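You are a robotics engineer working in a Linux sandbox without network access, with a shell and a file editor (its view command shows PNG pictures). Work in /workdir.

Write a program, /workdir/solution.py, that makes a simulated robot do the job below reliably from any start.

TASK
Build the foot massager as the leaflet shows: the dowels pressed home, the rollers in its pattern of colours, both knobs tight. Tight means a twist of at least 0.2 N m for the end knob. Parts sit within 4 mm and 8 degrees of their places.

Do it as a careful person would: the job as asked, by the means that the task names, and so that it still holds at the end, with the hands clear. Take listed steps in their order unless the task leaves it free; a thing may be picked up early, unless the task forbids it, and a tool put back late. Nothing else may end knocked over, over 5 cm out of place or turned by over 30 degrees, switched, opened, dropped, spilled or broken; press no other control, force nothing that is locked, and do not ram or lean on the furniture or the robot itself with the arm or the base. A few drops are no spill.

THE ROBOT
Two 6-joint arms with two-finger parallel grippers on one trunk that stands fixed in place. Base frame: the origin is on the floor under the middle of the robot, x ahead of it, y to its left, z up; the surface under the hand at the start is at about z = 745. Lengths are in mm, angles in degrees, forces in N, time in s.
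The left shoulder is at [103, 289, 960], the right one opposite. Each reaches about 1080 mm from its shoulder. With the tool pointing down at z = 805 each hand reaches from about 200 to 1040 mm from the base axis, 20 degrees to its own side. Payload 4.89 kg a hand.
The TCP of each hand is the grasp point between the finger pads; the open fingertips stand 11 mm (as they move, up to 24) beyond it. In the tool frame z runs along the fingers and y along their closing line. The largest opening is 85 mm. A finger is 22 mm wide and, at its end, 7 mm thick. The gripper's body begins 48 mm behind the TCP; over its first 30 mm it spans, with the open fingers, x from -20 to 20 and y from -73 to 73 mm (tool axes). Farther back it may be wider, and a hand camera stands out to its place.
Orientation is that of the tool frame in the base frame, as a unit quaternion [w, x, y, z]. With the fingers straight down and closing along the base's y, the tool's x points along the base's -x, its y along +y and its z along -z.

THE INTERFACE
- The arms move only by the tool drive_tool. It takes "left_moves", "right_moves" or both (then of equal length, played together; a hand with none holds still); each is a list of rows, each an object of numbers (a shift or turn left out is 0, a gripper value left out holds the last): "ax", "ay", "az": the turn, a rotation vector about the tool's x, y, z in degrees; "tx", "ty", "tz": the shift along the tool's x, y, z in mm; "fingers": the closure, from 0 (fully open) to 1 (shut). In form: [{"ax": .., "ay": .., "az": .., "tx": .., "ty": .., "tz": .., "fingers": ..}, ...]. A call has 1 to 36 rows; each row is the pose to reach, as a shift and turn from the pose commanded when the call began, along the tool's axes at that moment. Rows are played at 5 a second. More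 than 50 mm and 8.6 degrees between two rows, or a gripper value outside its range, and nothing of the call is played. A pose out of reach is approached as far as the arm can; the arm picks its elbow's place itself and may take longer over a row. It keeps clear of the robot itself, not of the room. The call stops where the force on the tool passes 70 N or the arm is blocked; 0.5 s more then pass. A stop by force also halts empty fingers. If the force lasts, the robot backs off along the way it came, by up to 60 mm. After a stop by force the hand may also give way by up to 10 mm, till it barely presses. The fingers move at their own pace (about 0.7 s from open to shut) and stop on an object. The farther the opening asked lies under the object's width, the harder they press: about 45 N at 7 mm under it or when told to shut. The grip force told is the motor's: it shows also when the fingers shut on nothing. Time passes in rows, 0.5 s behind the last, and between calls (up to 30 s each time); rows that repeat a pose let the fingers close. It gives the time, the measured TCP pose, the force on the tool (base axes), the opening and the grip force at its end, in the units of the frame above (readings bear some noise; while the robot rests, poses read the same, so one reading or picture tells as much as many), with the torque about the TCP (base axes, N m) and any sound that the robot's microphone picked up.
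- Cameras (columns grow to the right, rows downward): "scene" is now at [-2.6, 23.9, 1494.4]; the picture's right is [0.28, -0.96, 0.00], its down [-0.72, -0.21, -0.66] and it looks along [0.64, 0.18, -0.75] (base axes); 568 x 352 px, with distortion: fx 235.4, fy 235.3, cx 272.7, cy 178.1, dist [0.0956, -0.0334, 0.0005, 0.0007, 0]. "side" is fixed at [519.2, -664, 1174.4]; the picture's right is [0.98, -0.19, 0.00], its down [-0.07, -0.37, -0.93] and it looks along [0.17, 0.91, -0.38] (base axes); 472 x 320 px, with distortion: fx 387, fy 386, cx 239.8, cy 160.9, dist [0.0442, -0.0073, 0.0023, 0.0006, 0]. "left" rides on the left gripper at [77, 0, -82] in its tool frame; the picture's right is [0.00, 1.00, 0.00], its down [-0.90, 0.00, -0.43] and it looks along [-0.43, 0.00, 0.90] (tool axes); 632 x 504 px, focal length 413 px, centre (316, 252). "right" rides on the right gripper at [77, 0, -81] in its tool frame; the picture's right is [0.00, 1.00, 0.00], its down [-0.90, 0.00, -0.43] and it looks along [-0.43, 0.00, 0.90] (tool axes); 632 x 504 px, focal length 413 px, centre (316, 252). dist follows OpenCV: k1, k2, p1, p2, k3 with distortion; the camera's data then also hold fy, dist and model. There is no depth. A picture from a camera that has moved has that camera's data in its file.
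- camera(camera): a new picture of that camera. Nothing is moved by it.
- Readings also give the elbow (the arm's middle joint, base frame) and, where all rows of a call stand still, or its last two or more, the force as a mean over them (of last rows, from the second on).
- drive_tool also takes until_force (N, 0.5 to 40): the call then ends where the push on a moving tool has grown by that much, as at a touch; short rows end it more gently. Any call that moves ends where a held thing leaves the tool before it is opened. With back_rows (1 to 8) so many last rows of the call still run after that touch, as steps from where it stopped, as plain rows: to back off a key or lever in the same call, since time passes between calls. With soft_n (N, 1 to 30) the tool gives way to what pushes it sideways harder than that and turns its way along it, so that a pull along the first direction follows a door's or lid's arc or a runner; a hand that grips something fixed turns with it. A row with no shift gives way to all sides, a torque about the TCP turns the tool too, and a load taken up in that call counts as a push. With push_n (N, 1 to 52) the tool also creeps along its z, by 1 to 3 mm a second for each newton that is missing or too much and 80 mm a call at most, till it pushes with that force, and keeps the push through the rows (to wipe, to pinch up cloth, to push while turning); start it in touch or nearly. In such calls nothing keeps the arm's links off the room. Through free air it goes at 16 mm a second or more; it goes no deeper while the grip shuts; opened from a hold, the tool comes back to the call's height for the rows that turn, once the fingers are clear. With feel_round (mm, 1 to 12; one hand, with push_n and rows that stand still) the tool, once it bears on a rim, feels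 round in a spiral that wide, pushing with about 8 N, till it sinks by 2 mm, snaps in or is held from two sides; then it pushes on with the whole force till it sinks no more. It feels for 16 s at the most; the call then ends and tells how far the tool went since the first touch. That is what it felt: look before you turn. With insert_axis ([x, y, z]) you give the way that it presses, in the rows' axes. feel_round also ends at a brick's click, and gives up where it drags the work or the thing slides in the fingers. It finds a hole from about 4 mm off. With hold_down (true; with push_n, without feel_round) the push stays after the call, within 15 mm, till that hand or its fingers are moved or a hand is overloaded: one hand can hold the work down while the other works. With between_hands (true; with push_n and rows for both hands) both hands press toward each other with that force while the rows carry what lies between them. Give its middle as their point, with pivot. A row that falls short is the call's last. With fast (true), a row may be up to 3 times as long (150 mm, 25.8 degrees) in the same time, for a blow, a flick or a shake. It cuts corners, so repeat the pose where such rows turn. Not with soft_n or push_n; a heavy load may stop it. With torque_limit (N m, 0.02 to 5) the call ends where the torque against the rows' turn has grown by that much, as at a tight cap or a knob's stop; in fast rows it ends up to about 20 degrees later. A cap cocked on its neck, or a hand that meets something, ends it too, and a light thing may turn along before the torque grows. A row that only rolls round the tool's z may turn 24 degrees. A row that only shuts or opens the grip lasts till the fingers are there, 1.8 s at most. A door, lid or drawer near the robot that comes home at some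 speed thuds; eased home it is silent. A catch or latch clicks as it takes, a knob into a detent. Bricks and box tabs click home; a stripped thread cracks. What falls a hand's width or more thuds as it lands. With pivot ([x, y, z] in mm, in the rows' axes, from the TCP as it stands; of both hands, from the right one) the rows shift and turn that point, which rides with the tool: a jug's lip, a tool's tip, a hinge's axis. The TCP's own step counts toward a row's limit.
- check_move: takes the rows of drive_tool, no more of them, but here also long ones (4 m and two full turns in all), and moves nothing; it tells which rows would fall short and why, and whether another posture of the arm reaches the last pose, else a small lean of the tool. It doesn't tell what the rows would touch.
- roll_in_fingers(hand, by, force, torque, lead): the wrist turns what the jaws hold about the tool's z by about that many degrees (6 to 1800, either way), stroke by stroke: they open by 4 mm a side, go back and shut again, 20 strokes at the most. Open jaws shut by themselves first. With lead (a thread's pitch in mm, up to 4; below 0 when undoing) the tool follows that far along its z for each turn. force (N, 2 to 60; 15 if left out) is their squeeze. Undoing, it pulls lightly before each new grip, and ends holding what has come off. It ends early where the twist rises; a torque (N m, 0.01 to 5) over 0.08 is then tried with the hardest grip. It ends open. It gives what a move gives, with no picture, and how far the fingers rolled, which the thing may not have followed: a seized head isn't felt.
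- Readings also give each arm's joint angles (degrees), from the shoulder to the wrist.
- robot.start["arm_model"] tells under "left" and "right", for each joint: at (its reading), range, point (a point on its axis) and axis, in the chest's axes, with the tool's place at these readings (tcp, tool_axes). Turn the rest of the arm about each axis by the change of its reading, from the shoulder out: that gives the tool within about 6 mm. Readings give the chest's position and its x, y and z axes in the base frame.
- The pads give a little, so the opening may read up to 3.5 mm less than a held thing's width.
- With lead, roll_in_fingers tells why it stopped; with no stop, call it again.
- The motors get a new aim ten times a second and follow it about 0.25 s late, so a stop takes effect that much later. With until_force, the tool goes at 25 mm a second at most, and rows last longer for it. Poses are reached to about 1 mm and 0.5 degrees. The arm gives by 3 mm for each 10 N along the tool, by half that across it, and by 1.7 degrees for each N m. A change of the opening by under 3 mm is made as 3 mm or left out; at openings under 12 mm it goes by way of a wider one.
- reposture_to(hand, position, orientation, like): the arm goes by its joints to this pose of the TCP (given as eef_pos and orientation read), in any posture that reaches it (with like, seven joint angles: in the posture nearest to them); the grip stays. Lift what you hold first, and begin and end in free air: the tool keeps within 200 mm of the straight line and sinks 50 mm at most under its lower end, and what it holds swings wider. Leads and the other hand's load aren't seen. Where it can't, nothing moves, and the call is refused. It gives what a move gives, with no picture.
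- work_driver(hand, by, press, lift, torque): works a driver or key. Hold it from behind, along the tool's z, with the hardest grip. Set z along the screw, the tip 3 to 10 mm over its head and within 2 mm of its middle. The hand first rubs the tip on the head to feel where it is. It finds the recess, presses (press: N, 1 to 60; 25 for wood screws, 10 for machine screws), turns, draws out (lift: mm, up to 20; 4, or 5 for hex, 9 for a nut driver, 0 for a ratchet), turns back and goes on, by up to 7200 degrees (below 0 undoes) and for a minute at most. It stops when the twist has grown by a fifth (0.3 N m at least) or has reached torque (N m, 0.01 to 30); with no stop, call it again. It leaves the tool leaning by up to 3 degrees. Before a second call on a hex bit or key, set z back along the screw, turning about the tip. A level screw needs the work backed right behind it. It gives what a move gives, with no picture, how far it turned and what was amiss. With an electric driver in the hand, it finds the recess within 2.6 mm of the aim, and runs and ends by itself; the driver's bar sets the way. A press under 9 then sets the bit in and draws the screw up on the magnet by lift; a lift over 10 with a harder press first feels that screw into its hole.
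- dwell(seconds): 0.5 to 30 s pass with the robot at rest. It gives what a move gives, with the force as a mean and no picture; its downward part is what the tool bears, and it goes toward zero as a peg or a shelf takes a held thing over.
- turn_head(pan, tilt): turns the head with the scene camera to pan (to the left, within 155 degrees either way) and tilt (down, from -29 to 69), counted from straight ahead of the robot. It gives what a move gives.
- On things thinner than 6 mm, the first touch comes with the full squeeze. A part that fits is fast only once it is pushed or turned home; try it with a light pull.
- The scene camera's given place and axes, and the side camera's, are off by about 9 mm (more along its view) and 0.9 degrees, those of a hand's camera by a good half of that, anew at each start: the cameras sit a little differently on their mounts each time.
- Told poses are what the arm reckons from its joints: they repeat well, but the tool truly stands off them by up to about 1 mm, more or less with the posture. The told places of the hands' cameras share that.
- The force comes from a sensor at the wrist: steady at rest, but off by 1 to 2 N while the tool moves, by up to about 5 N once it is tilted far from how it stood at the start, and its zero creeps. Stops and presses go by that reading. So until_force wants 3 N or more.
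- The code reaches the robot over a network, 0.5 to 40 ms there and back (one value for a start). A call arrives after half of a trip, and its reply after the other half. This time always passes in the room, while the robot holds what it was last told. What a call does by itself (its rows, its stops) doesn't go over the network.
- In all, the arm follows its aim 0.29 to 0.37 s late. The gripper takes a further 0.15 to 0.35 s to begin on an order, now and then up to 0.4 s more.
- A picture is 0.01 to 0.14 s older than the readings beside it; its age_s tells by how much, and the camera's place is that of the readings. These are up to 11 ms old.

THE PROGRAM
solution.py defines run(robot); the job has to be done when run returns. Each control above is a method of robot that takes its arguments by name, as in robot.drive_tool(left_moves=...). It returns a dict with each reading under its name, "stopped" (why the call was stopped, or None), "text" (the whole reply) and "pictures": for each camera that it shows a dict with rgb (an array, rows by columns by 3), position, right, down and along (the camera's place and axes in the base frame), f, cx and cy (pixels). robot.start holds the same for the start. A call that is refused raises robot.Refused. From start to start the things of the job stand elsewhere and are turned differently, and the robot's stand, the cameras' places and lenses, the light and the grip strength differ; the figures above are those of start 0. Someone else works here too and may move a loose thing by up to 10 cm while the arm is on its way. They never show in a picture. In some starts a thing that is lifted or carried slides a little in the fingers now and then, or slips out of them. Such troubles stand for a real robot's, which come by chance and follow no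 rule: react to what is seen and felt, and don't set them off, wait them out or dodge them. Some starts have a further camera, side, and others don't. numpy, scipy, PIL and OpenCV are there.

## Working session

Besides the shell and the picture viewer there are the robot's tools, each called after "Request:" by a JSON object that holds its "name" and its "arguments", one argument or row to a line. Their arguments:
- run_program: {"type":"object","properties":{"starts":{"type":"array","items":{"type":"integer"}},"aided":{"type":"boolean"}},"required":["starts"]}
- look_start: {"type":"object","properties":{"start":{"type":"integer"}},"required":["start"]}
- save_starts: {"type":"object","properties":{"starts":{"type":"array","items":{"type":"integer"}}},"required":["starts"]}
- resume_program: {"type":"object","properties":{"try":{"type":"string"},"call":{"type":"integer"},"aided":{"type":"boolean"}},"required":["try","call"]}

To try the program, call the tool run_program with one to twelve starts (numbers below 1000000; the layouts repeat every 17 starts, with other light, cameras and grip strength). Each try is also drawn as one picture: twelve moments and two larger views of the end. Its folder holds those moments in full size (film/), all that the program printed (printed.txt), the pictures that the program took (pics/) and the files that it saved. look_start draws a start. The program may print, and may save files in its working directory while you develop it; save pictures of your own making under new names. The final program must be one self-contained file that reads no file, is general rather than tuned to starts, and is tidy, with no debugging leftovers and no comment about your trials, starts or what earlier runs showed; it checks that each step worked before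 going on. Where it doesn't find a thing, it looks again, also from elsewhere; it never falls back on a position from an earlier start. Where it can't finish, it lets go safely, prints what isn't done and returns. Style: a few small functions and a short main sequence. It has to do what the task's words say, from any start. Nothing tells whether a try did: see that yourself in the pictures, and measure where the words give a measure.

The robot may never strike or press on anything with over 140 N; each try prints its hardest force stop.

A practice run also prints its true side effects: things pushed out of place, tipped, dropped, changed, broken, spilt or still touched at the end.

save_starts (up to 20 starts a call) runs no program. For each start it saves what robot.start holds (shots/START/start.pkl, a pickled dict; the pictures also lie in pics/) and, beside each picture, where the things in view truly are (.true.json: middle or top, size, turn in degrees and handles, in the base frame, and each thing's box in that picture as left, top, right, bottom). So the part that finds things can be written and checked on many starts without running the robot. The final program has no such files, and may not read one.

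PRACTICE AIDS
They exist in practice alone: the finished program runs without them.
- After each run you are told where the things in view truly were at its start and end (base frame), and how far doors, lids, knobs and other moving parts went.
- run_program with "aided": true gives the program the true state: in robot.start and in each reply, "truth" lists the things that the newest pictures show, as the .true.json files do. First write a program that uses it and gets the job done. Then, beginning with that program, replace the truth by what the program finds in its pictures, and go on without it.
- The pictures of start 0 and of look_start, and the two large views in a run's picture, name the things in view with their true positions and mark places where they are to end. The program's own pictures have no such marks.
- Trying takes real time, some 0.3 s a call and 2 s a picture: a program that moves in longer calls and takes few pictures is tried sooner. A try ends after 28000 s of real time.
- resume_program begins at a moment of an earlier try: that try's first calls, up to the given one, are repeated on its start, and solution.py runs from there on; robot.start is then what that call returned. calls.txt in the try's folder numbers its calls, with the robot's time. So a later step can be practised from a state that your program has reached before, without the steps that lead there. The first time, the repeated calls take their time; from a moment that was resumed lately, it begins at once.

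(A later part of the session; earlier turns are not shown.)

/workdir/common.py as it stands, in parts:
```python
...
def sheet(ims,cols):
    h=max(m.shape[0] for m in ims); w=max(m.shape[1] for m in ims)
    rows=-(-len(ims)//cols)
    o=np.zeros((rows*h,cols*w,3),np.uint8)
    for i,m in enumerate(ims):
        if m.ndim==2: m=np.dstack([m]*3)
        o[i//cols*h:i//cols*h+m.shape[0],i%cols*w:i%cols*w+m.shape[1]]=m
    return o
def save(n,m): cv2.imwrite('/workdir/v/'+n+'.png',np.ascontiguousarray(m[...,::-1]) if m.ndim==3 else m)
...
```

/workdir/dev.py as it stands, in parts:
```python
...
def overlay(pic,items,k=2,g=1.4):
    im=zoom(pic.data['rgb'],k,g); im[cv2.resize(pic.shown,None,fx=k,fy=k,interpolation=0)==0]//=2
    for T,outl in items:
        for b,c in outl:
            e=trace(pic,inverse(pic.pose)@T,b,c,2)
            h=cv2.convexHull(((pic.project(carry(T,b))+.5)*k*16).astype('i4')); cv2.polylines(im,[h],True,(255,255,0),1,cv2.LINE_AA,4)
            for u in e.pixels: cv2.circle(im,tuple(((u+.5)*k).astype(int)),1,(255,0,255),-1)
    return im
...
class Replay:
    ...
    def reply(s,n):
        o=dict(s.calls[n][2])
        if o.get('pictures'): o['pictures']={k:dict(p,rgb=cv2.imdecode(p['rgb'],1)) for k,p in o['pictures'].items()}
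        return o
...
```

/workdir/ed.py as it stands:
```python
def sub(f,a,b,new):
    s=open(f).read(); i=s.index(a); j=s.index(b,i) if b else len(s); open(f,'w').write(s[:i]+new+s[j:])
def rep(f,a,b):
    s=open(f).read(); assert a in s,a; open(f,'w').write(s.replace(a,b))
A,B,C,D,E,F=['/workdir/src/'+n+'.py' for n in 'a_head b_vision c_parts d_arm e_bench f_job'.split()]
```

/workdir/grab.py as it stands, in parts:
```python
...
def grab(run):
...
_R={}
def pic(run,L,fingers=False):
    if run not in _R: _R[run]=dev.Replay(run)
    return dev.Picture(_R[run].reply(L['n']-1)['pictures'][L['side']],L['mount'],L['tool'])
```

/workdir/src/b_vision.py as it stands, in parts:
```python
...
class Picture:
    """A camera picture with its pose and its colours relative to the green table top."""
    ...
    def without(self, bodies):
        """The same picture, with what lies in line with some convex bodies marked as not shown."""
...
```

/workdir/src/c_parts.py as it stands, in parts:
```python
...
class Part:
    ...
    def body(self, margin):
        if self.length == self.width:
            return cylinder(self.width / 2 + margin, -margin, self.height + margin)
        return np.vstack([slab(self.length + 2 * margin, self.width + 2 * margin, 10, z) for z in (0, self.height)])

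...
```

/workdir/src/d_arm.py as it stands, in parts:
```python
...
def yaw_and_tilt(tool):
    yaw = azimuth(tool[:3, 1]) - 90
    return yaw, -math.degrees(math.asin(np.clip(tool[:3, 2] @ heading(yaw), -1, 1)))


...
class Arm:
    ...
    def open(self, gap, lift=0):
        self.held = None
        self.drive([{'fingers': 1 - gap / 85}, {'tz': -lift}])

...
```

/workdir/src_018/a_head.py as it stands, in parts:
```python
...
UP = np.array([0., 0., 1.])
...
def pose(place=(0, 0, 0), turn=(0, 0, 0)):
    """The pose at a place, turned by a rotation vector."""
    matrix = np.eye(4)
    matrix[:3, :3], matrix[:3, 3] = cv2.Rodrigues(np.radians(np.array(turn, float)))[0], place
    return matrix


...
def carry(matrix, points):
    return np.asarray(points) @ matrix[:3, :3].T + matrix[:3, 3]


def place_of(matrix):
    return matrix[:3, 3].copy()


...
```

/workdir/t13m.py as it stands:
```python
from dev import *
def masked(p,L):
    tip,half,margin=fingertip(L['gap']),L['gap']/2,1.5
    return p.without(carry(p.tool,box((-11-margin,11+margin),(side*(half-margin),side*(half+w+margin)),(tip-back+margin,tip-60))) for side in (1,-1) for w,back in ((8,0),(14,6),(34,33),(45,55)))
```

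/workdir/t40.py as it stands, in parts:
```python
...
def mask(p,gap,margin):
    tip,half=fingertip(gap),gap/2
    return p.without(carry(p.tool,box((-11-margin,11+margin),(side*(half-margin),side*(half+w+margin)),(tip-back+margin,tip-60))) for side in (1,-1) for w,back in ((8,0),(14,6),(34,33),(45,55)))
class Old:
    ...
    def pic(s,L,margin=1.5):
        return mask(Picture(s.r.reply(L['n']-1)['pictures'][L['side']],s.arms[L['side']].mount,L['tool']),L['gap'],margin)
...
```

```bash
cd /workdir && sed -n 232,305p runs/019_start10/log.txt | cut -c1-150; for s in 5 7 11; do echo == $s; awk '/STEP rail/{f=1} /STEP knob/{f=0} f' runs/019_start$s/log.txt | grep -v "planks\|survey" | cut -c1-150; done
```

```text
  try False [ 0.2 -0.6  0.3 -0.2 -0.   0. ] z 95.9 [-0.9 -0.1  4.1]
  frame 0.78 [ 0.5 -0.   0.2  0.3] truth [-0.3  0.2 -0.1]
  on 0.86 [ 0.4 -0.3 -2.6  0.   0.   0. ]
STEP rail [  0.   0. 138.] call 497 t 848.2
 cost [31. 20.]
 pick rail [900.82  90.17 745.  ] right [ 73. -35.]
  seen 0.98 [-0.18 -0.88  0.  ] wood
  gap 54.1 [ 0.6 -0.3 -0.4 -0.2 -0.1  0. ]
  grip rail 0.76 [ 0.3  0.2  0.   0.1 -0.2 -0.1]
  grip rail 0.78 [ 0.3  0.2  0.   0.2 -0.2 -0.1]
  grip rail 0.79 [ 0.3  0.2 -4.9  0.2 -0.2 -0.1]
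  grip rail 0.77 [ 0.3  0.2 -4.9  0.2 -0.2 -0.1]
  frame 0.0 [-0.   0.   0.2 -0. ] truth [-0.3  0.2 -0.1]
SETBACK 512 the frame was no longer in its place
  grip rail 0.87 [  3.8   0.2 -10.5   0.3   0.1  -0.1]
  grip rail 0.87 [  3.8   0.2 -10.4   0.2   0.1  -0.2]
  grip rail 0.87 [  3.8   0.2 -10.4   0.2   0.   -0.1]
  grip rail 0.86 [  3.7   0.2 -10.5   0.3   0.1  -0.2]
  grip rail 0.83 [  3.8   0.3 -10.5   0.2   0.1  -0.1]
  grip rail 0.82 [  3.7   0.2 -10.4   0.2   0.1  -0.2]
  planks [(array([730.56, 115.34, 744.81]), np.float64(0.84))]
  survey {'stand': 1, 'knob': 2}
  grip rail 0.83 [  4.6   0.2 -13.1   0.2   2.7  -0.1]
  grip rail 0.83 [  4.5   0.2 -13.1   0.2   2.7  -0.1]
  grip rail 0.86 [  4.6   0.3 -13.1   0.3   2.7  -0.1]
  grip rail 0.87 [  4.6   0.2 -13.1   0.3   2.7  -0.1]
  frame 0.66 [-1.5  1.2  0.9 -0.3] truth [-0.7 -1.1 -0.3]
 put [ 90. -35.] at [729.34 113.86 883.66]
  try True [-0.2 -0.1 25.1 -0.2  0.   0. ] z 163.8 [-0.7 -0.9 -1.6]
  grip rail 0.86 [  4.7   0.2 -13.    0.3   2.   -0.1]
  try True [-0.3  0.6 26.   0.2 -0.1 -0.4] z 164.7 [-0.2 -0.5  0.3]
  grip rail 0.88 [  4.7   0.2 -12.8   0.3   0.9  -0.1]
  try True [ 0.6  0.1 23.9  0.2  0.3  0. ] z 162.5 [-0.2  0.7 -2.2]
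  grip rail 0.85 [  4.7   0.2 -12.9   0.3   1.6  -0.1]
  try True [-0.2  0.2 26.4  0.1  0.   0. ] z 165.1 [ 0.1 -0.2  0. ]
  grip rail 0.86 [  4.7   0.2 -12.7   0.3   0.4  -0.1]
  try True [ 0.3 -0.5 26.3  0.   0.  -0.1] z 165.0 [-0.5 -0.5  0.6]
  grip rail 0.88 [  4.8   0.2 -12.7   0.3  -0.1  -0.2]
  try True [-0.3 -0.4 26.   0.  -0.2 -0.1] z 164.7 [ 0.1 -0.3  0.2]
  grip rail 0.88 [  4.8   0.2 -12.7   0.3  -0.   -0.1]
  try True [ 0.8 -0.6 26.4 -0.4 -0.1 -0.1] z 165.0 [-0.7 -0.3  0.4]
  grip rail 0.84 [  4.8   0.2 -12.7   0.3  -0.2  -0.1]
  try True [-0.1 -0.3 26.  -0.   0.4 -0.1] z 164.7 [-1.  -0.4  0.8]
  grip rail 0.87 [  4.8   0.2 -12.5   0.3  -0.7  -0.2]
  try True [-0.  -0.9 26.4  0.1 -0.2 -0. ] z 165.1 [-0.6 -0.3  0.1]
  grip rail 0.86 [  4.8   0.2 -12.5   0.3  -0.4  -0.2]
SETBACK 599 a rail part would not go on
  grip rail 0.9 [  4.8   0.2 -12.6   0.3  -0.2  -0.1]
  grip rail 0.89 [  4.8   0.2 -12.6   0.3  -0.2  -0.1]
  grip rail 0.89 [  4.7   0.2 -12.6   0.3  -0.1  -0.2]
  grip rail 0.89 [  4.7   0.2 -12.6   0.3  -0.2  -0.2]
  grip rail 0.86 [  4.7   0.2 -12.6   0.3  -0.1  -0.2]
  grip rail 0.87 [  4.7   0.3 -12.6   0.2  -0.1  -0.1]
  planks [(array([729.99, 114.62, 745.32]), np.float64(0.85))]
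  survey {'stand': 1, 'knob': 2}
  grip rail 0.85 [  4.7   0.2 -12.6   0.2  -0.1  -0.1]
  grip rail 0.84 [  4.7   0.2 -12.5   0.1  -0.1  -0.1]
  grip rail 0.88 [  4.7   0.2 -12.6   0.3  -0.1  -0.1]
  grip rail 0.88 [  4.7   0.2 -12.6   0.3  -0.   -0.1]
  frame 0.72 [-1.1  0.1 -0.1  0.1] truth [-0.1 -0.4 -0. ]
 put [ 90. -35.] at [729.86 113.56 883.18]
  try True [-0.6 -0.  26.1  0.1  0.2  0.3] z 164.3 [-0.7 -2.3 -2.2]
  grip rail 0.85 [  4.8   0.2 -12.6   0.3  -0.2  -0.1]
  try True [-0.6  0.4 26.8  0.1 -0.  -0.2] z 165.0 [-0.3 -0.4 -0.3]
  grip rail 0.88 [  4.8   0.2 -12.5   0.3  -0.4  -0.2]
  try True [ 0.5 -0.1  0.7  0.   0.1 -0.1] z 138.9 [-0.8 -0.9 -0.2]
  try False [ 0.2  0.   0.8  0.1 -0.1  0.3] z 138.9 [-1.2 -0.2  5.2]
  frame 0.99 [-0.2 -0.  -0.6  0.3] truth [-0.1 -0.7  0.3]
  on 0.99 [ 0.   0.  -0.1  0.   0.  -0. ]
STEP knob [ 81.   0. 154.] call 662 t 1054.1
 cost [ 0. 17.]
 pick knob [657.46 312.16 745.  ] left [-0. -0.]
  seen 0.91 [-0.27 -0.36  0.  ] black
  gap 28.9 [-1.1 -0.   0.5  0.2  0.2 -0. ]
== 5
STEP rail [  0.   0. 138.] call 354 t 637.3
 cost [13.  8.]
 pick rail [879.04 137.06 745.  ] left [78. -0.]
  seen 1.0 [ 0.33 -0.7   0.  ] wood
  gap 54.0 [-0.2 -0.3 -0.4  0.2  0.  -0.1]
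  grip rail 0.94 [ 0.   0.   0.2  0.1 -0.3 -0.1]
  grip rail 0.96 [-0.   0.   0.3  0.2 -0.3 -0. ]
  grip rail 0.83 [ 0.   0.   0.1  0.2 -0.4 -0.1]
  grip rail 0.94 [ 0.   0.   0.2  0.2 -0.3 -0. ]
  frame 0.71 [ 0.5 -1.5  0.8  0.2] truth [1.  0.9 0.5]
 put [-91.  -0.] at [715.96 205.92 884.13]
  try True [ 0.4  0.4 -1.2  0.5 -0.1 -0. ] z 137.9 [-0.2  2.   0.6]
  try False [ 0.4  0.4 -1.2  0.2 -0.1 -0.1] z 137.9 [0.6 1.9 2.9]
  frame 0.94 [-0.3 -0.4 -1.2 -0. ] truth [1.4 0.6 0.4]
  on 0.94 [-0. -0. -0.  0.  0. -0.]
== 7
STEP rail [  0.   0. 138.] call 393 t 693.5
 cost [23. 18.]
 pick rail [885.06  96.74 745.  ] left [82. 21.]
  seen 1.0 [0.62 0.22 0.  ] wood
  gap 54.0 [-0.5 -0.3 -0.9  0.1  0.2 -0.3]
  grip rail 0.94 [ 0.   0.  -0.2  0.   0.   0. ]
  grip rail 0.91 [ 0.   0.1 -0.2 -0.   0.   0. ]
  frame 0.75 [-0.4 -0.5  0.5 -0.1] truth [ 0.8  0.1 -0.5]
 put [-97.  21.] at [765.75  89.15 883.24]
  try True [-0.5  0.  -0.4  0.1  0.1  0. ] z 137.8 [0.2 0.6 0. ]
  try False [-0.5  0.  -0.4  0.1  0.1  0. ] z 137.8 [-0.6  0.8  3.5]
  frame 1.0 [ 0.6 -0.  -0.8  0. ] truth [-0.1  0.7 -0.5]
  on 1.0 [-0.  -0.  -0.1  0.   0.   0. ]
== 11
STEP rail [  0.   0. 138.] call 351 t 629.9
 cost [inf  3.]
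 relay 9.895126440657421 inf 3.4152501925190166
SETBACK 351 no rail part could be reached
  frame 0.28 [-1.5  0.4  0.9 -0.1] truth [ 0.2 -2.   0.3]
  frame 0.74 [-0.1 -0.1  0.1  0.2] truth [ 0.7 -0.7  0.6]
  on 0.09 [-0.  -0.5 -0.6  0.   0.   0. ]
 cost [4. 8.]
 pick rail [840.72 300.54 745.  ] left [-270.   -0.]
  seen 0.99 [0.33 0.49 0.  ] wood
  gap 54.1 [-0.4  0.2  0.1  0.2 -0.1 -0.1]
  grip rail 0.93 [ 0.1  0.  -1.1 -0.  -0.5 -0.1]
  grip rail 0.93 [ 0.1  0.1 -1.   0.1 -0.6 -0.1]
  grip rail 0.87 [ 0.1  0.1 -1.2  0.1 -0.8 -0.1]
  grip rail 0.83 [ 0.1  0.  -1.1  0.  -0.6 -0.1]
  frame 0.69 [ 0.2  0.6 -0.  -0.2] truth [ 0.1 -0.5  0.4]
 put [-91.  -0.] at [691.14 222.53 882.62]
  try True [ 0.1  0.2 -0.3  0.1 -0.2 -0.2] z 137.3 [0.1 0.3 0.7]
  try False [ 0.1  0.2 -0.3  0.1 -0.2 -0.2] z 137.3 [-0.5  0.7  4.4]
  frame 1.0 [-0.1 -0.3 -0.7 -0.3] truth [ 0.4 -0.6  0.1]
  on 1.0 [-0.  -0.  -0.1  0.   0.  -0. ]
```

```bash
cd /workdir && python3 - <<'E'
from ed import *
rep('/workdir/grab.py',"return dev.Picture(_R[run].reply(L['n']-1)['pictures'][L['side']],L['mount'],L['tool'])","return dev.Picture(_R[run].reply(L['n']-1)['pictures'][L['side']],L['mount'],L['tool'])  # runs 019 on")
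E
cat > t45.py <<'E'
from t40 import *
from grab import pic
run=sys.argv[1]; Ls=grab(run); ims=[]
for i,L in enumerate(Ls):
    if L['held']=='rail' and L['fn']=='aim' and len(ims)<8:
        p=mask(pic(run,L),L['gap'],1.5); q=Part('rail',pose()); G=L['tool']@Ls[i+1]['grip']
        im=overlay(p.without([carry(G,q.body(2))]),[(G,q.in_hand)],k=1,g=1.8); ims.append(im)
        print(L['n'],place_of(L['tool']),yaw_and_tilt(L['tool']),[ (t['name'],(t['centre']-carry(G,UP*8)).round(1),t['tilt']) for t in L['truth'] if 'rail' in t['name']])
save('a',sheet(ims,3))
E
python3 t45.py 019_start10
```

```text
Setback: the right arm did not get where it should: None
Setback: the right arm did not get where it should: None
Setback: a ribbed part slipped out of the fingers
Setback: a ribbed part slipped out of the fingers
Setback: the frame was no longer in its place
Setback: a rail part would not go on
506 [654.5 182.8 984.6] (89.77206978714653, -35.15318238250378) [('side rail', array([ 0.7,  0.9, -0.2]), 0)]
508 [655.   84.2 985.1] (-269.8984073721922, -34.81930799554382) [('side rail', array([0.3, 0.5, 0.3]), 0)]
510 [804.4  82.  984.6] (89.71544570373462, -35.15238381120091) [('side rail', array([-0.1,  0.6, -0.8]), 0)]
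512 [804.9 143.5 985.1] (89.82549650006365, -34.897019576955586) [('side rail', array([ 0. , -8.9,  8.6]), 0)]
540 [657.  184.8 987. ] (-269.97552775351767, -35.15283523064924) [('side rail', array([ 0.3,  2. , -1.1]), 3)]
542 [654.6  82.7 985.2] (89.94722945408702, -35.12831617378185) [('side rail', array([ 0.7,  2.2, -1.3]), 3)]
544 [806.1  83.5 984.7] (89.94722945408702, -35.12831617378185) [('side rail', array([ 0.2,  1.4, -0.8]), 3)]
546 [805.6 143.4 984.8] (-269.8166714612212, -34.89622168664309) [('side rail', array([ 0.6,  1.6, -0.8]), 3)]
```

View /workdir/v/a.png

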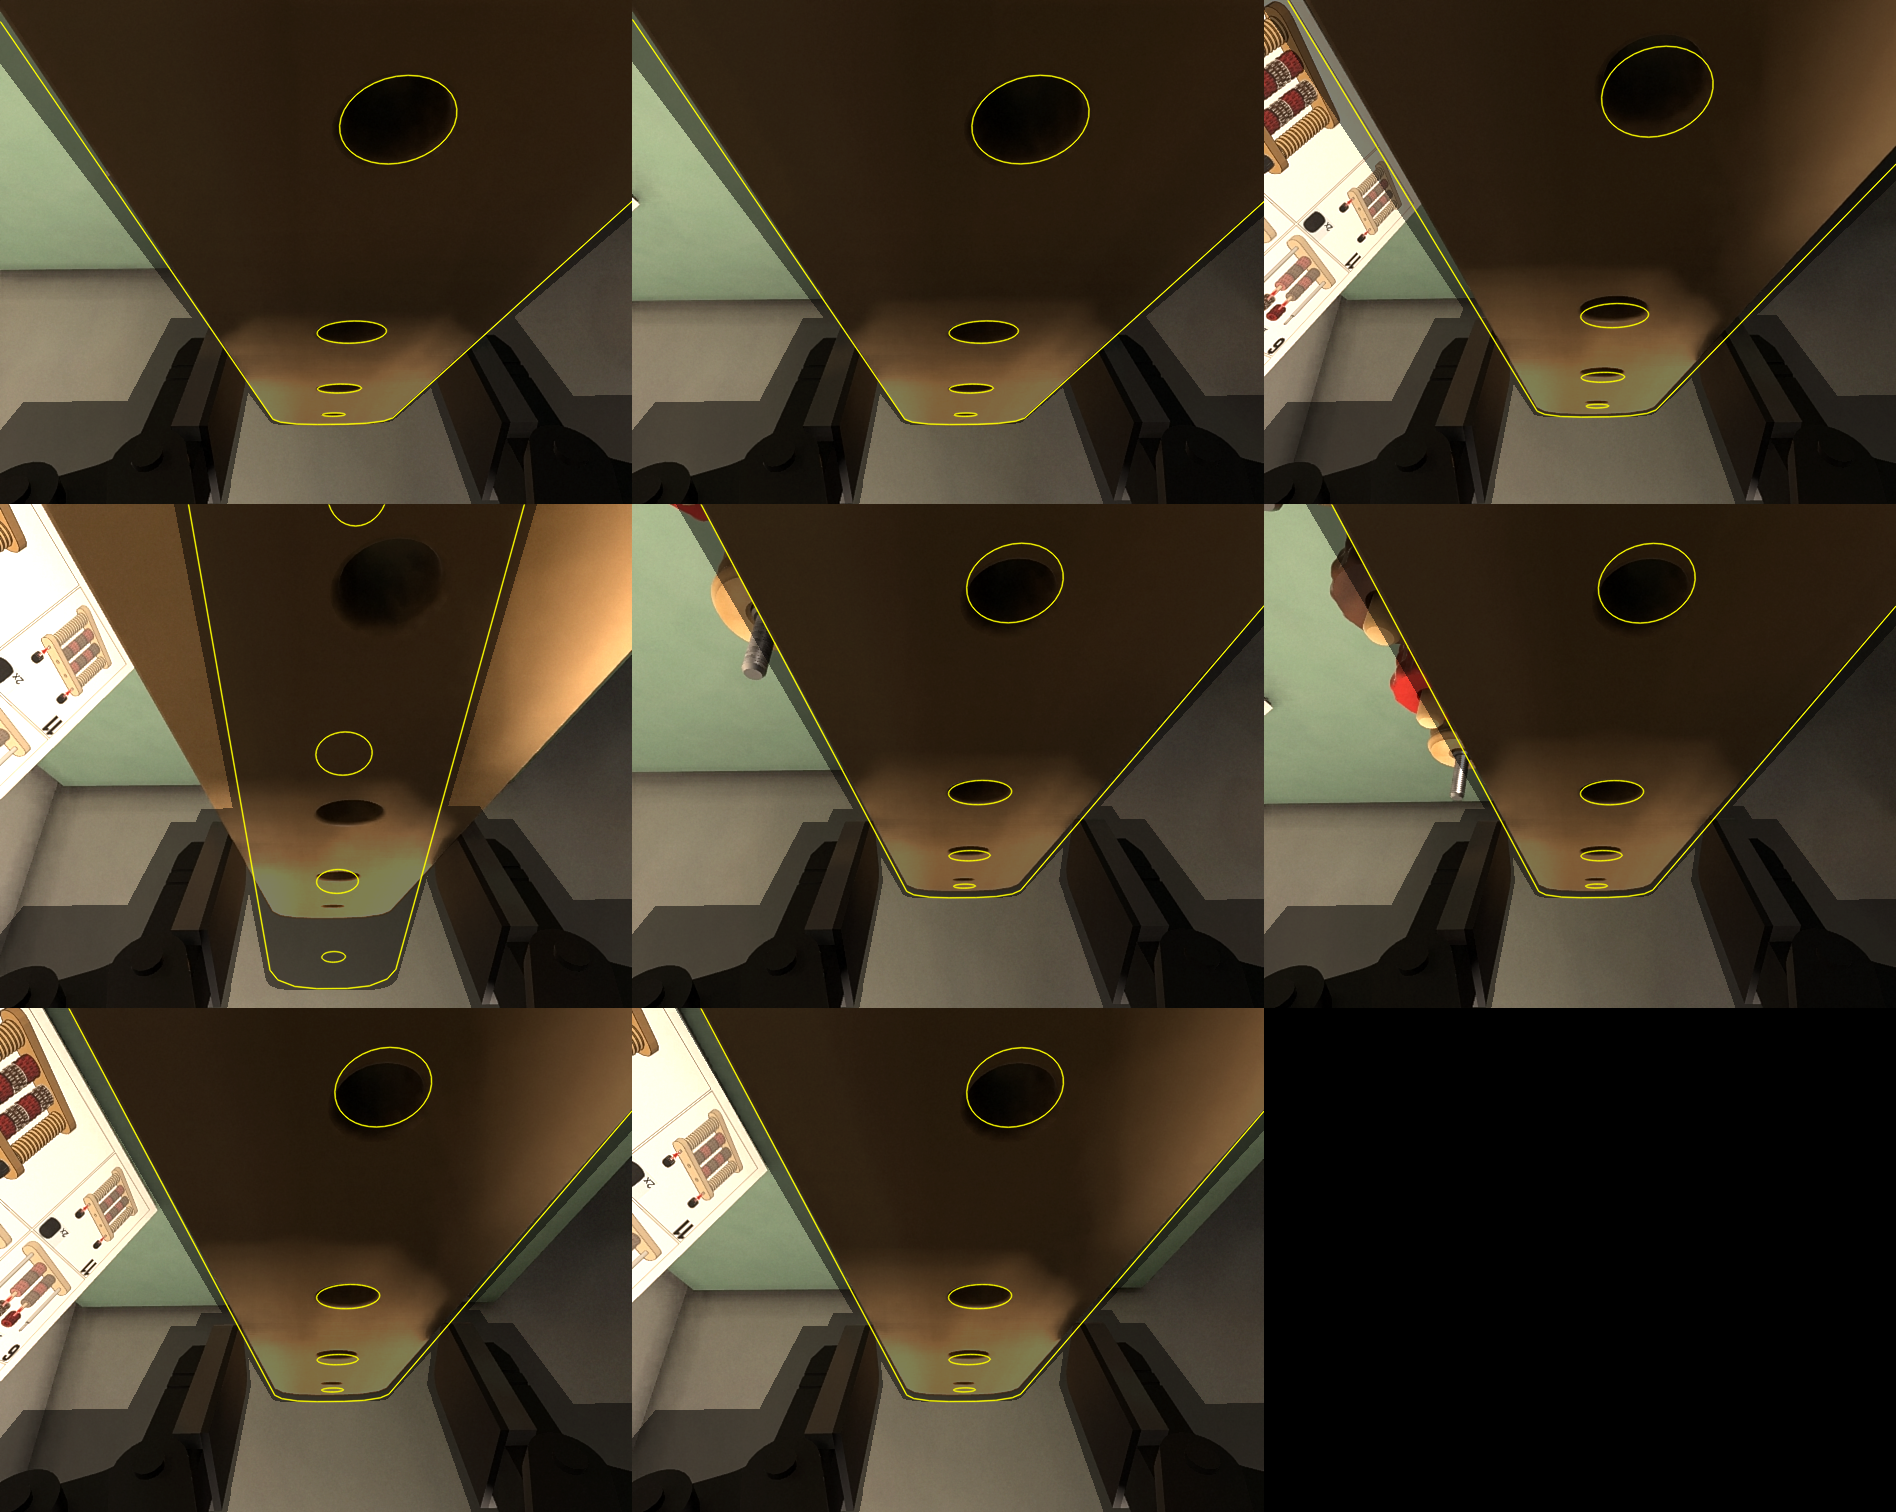

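```bash
cd /workdir && python3 - <<'E'
import re,glob,numpy as np
np.set_printoptions(suppress=True,precision=1,linewidth=200)
for f in sorted(glob.glob('runs/019_*/log.txt')):
    R={}; tilt=None
    for l in open(f):
        m=re.match(r' pick \w+ \[.*\] (\w+) \[(.*)\]',l)
        if m: side=m[1][0]; tilt=float(m[2].split()[1]); first=True
        m=re.match(r'  grip (\w+) ([\d.]+) \[(.*)\]',l)
        if m and first:
            first=False; v=np.array(m[3].split(),float); k='roll' if m[1] in('red','brown','ribbed') else m[1]
            R.setdefault(k,[]).append(f'{side}{tilt:.0f}:{v[0]:.1f},{v[1]:.1f},{v[2]:.1f},t{v[4]:.1f}({m[2]})')
    print(f)
    for k in R: print('  ',k,' '.join(R[k]))
E
for s in 5 6 7 10 11; do grep "try" runs/019_start$s/log.txt | awk '{printf "%s ", $2=="True"?"T":"F"} {for(i=1;i<=NF;i++) if($i=="z") printf "%s; ", $(i+1)} END{print ""}'; done
```

```text
runs/019_start10/log.txt
   dowel r-7:3.4,0.2,0.0,t1.7(0.97) r-0:2.5,1.1,0.0,t1.3(0.98)
   roll l-0:0.5,0.1,-0.7,t-0.1(0.85) l-0:0.6,-0.0,-1.2,t0.0(0.88) l-0:0.8,0.1,-1.0,t-0.1(0.87) l-0:0.6,0.1,-0.9,t-0.2(0.82) l-0:0.4,0.1,-0.8,t0.2(0.82) l-0:0.4,0.1,-0.9,t0.1(0.86) r-7:0.0,0.2,-0.1,t-0.0(0.88) l-0:0.7,0.1,4.3,t0.2(0.84) l-0:0.9,0.0,-1.2,t0.2(0.93) r-0:0.1,0.4,-0.6,t0.1(0.96) l-0:0.4,-0.1,-1.0,t0.1(0.93) l-0:1.0,0.1,-1.2,t0.0(1.0) l-14:1.3,0.1,-1.0,t0.3(0.97) r-28:1.1,0.2,-0.1,t1.0(0.78)
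   rail r-35:0.3,0.2,0.0,t-0.2(0.76)
   knob l-0:-0.5,-0.0,0.9,t-0.1(1.0) l-0:-0.9,0.0,1.3,t-0.4(1.0)
runs/019_start11/log.txt
   dowel l-0:1.6,-0.1,0.0,t0.9(0.92) l-7:2.0,-0.1,0.0,t1.0(1.0)
   roll l-0:0.9,0.0,-1.3,t0.0(0.85) l-0:1.0,0.1,-1.4,t0.2(0.87) l-0:0.9,0.2,-1.4,t-0.4(0.88) l-0:1.1,0.2,-1.3,t-0.1(0.84) l-7:1.2,0.1,-1.0,t0.2(0.82) l-14:1.8,0.1,-1.4,t0.1(0.91) r-21:1.2,0.1,-0.6,t0.7(0.93) l-14:1.6,-0.1,-1.3,t0.4(0.92) l-0:0.6,0.1,-1.4,t0.1(0.98) l-0:0.8,-0.0,-1.4,t-0.0(1.0) l-0:0.5,0.1,-1.3,t0.3(0.97) l-0:0.9,0.2,-1.9,t-0.1(1.0) l-0:0.7,0.0,-1.3,t0.0(0.99) l-7:1.1,0.0,-1.5,t0.1(0.99)
   rail l-0:0.1,0.0,-1.1,t-0.5(0.93)
   knob l-0:-0.8,0.1,0.7,t-0.5(1.0) l-0:-0.6,0.1,0.7,t-0.5(1.0)
runs/019_start5/log.txt
   dowel l-0:2.8,-0.3,0.0,t1.3(0.92) l-0:2.4,-0.1,0.0,t1.4(1.0)
   roll l-0:0.1,0.0,0.1,t0.1(0.82) l-0:0.6,0.0,-0.1,t-0.2(0.84) l-0:0.6,-0.0,-0.2,t0.3(0.88) l-0:0.2,0.1,-0.0,t0.2(0.77) l-0:1.0,-0.0,-0.2,t0.3(0.77) r-14:1.3,0.3,-1.1,t0.4(0.94) l-21:0.7,0.0,0.1,t1.1(0.96) r-7:1.2,0.2,-1.3,t-0.0(0.86) l-0:0.6,-0.1,-0.3,t0.1(0.97) l-0:0.3,0.1,-0.2,t0.0(0.99) l-0:0.4,0.1,-0.2,t0.0(1.0) l-0:0.6,0.0,-0.3,t-0.0(1.0) l-14:0.7,-0.1,-0.2,t-0.2(1.0) r-28:1.1,0.3,-1.1,t-0.5(0.85)
   rail l-0:0.0,0.0,0.2,t-0.3(0.94)
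   knob l-0:-1.3,0.1,2.4,t-0.0(1.0) l-0:-1.7,0.1,2.4,t-0.1(1.0)
runs/019_start6/log.txt
   dowel r-28:0.3,-0.4,-0.0,t1.0(0.94) l-21:-3.2,0.1,0.0,t-0.7(0.97)
   roll l-0:0.4,0.0,0.3,t-0.0(0.82) l-0:0.2,-0.1,-0.1,t-0.3(0.88) l-0:-0.2,-0.0,-0.0,t0.1(0.85) l-7:-0.0,0.0,0.3,t-0.1(0.85) l-14:0.2,0.0,0.2,t0.5(0.9) l-14:0.2,0.1,0.0,t0.2(0.92) l-21:0.2,-0.1,0.6,t0.8(0.93) r-21:1.1,-0.2,0.1,t1.0(0.89) l-0:0.4,-0.0,-0.2,t0.1(0.99) l-0:-0.0,0.0,0.1,t0.2(1.0) l-7:0.4,-0.1,0.0,t0.0(1.0) l-0:0.0,0.0,-0.2,t0.2(1.0) l-7:0.3,0.1,0.1,t-0.1(1.0) l7:-0.0,-0.1,-0.2,t0.1(0.98)
runs/019_start7/log.txt
   dowel r-21:4.3,-0.1,0.0,t2.9(1.0) r-21:3.8,0.2,0.0,t2.9(0.99)
   roll l-0:0.3,0.1,-0.5,t0.2(0.82) l-0:0.7,0.0,-0.4,t-0.1(0.83) l-7:0.8,0.1,-0.5,t0.1(0.91) l-0:0.3,-0.0,-0.2,t-0.0(0.81) l-0:0.4,-0.1,-0.2,t0.0(0.82) l-7:0.5,-0.1,-0.2,t-0.2(0.88) l-28:-0.4,-0.1,0.4,t2.0(0.81) r-0:0.2,-0.1,-0.4,t0.1(0.8) l-0:0.3,-0.0,-0.7,t0.0(0.99) l-0:1.1,0.2,-0.9,t0.1(0.97) l-0:0.6,0.2,-0.5,t-0.2(0.98) r-7:0.6,0.0,-0.8,t-0.2(0.95) l-14:1.3,0.2,-0.6,t0.1(0.98) r-21:1.1,-0.0,-0.4,t0.8(0.9)
   rail l21:0.0,0.0,-0.2,t0.0(0.94)
   knob l-0:-0.9,0.0,1.8,t-0.1(1.0) l-0:-1.1,0.0,1.9,t-0.4(1.0)
runs/019_start8/log.txt
   dowel r-7:2.1,-0.4,0.0,t1.5(0.98)
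T 10.6; T 10.2; F 82.8; F 83.4; F 83.5; F 83.1; F 83.4; F 83.9; T 106.1; F 105.5; F 82.5; F 83.5; F 81.3; F 83.0; F 95.8; F 95.4; T 137.9; F 137.9; T 162.8; T 162.9; 
T 15.8; T 14.3; T 16.3; T 16.1; T 16.1; T 16.0; T 11.0; T 10.5; F 83.4; F 83.0; F 83.7; F 83.5; F 83.7; F 82.3; F 106.1; F 105.9; F 84.0; F 84.4; F 84.2; F 83.2; F 95.9; F 95.7; 
T 10.1; T 16.0; T 11.1; F 83.0; F 83.4; F 82.4; F 83.3; F 83.6; F 82.5; F 106.3; F 105.8; F 83.9; F 83.2; F 84.2; F 83.2; F 95.6; F 95.8; T 137.8; F 137.8; T 162.6; T 162.4; 
T 10.8; T 9.9; F 82.8; F 82.8; F 82.5; F 82.1; F 82.8; F 82.4; F 105.5; F 103.6; F 84.3; F 82.5; F 83.6; F 82.1; F 95.5; F 95.9; T 163.8; T 164.7; T 162.5; T 165.1; T 165.0; T 164.7; T 165.0; T 164.7; T 165.1; T 164.3; T 165.0; T 138.9; F 138.9; T 162.2; T 162.1; 
T 9.9; T 9.3; F 82.8; F 81.6; F 83.0; F 82.0; F 82.4; F 82.7; F 105.4; F 105.4; F 83.6; F 82.7; F 82.8; F 82.6; F 95.1; F 95.2; T 137.3; F 137.3; T 161.9; T 162.2; 
```

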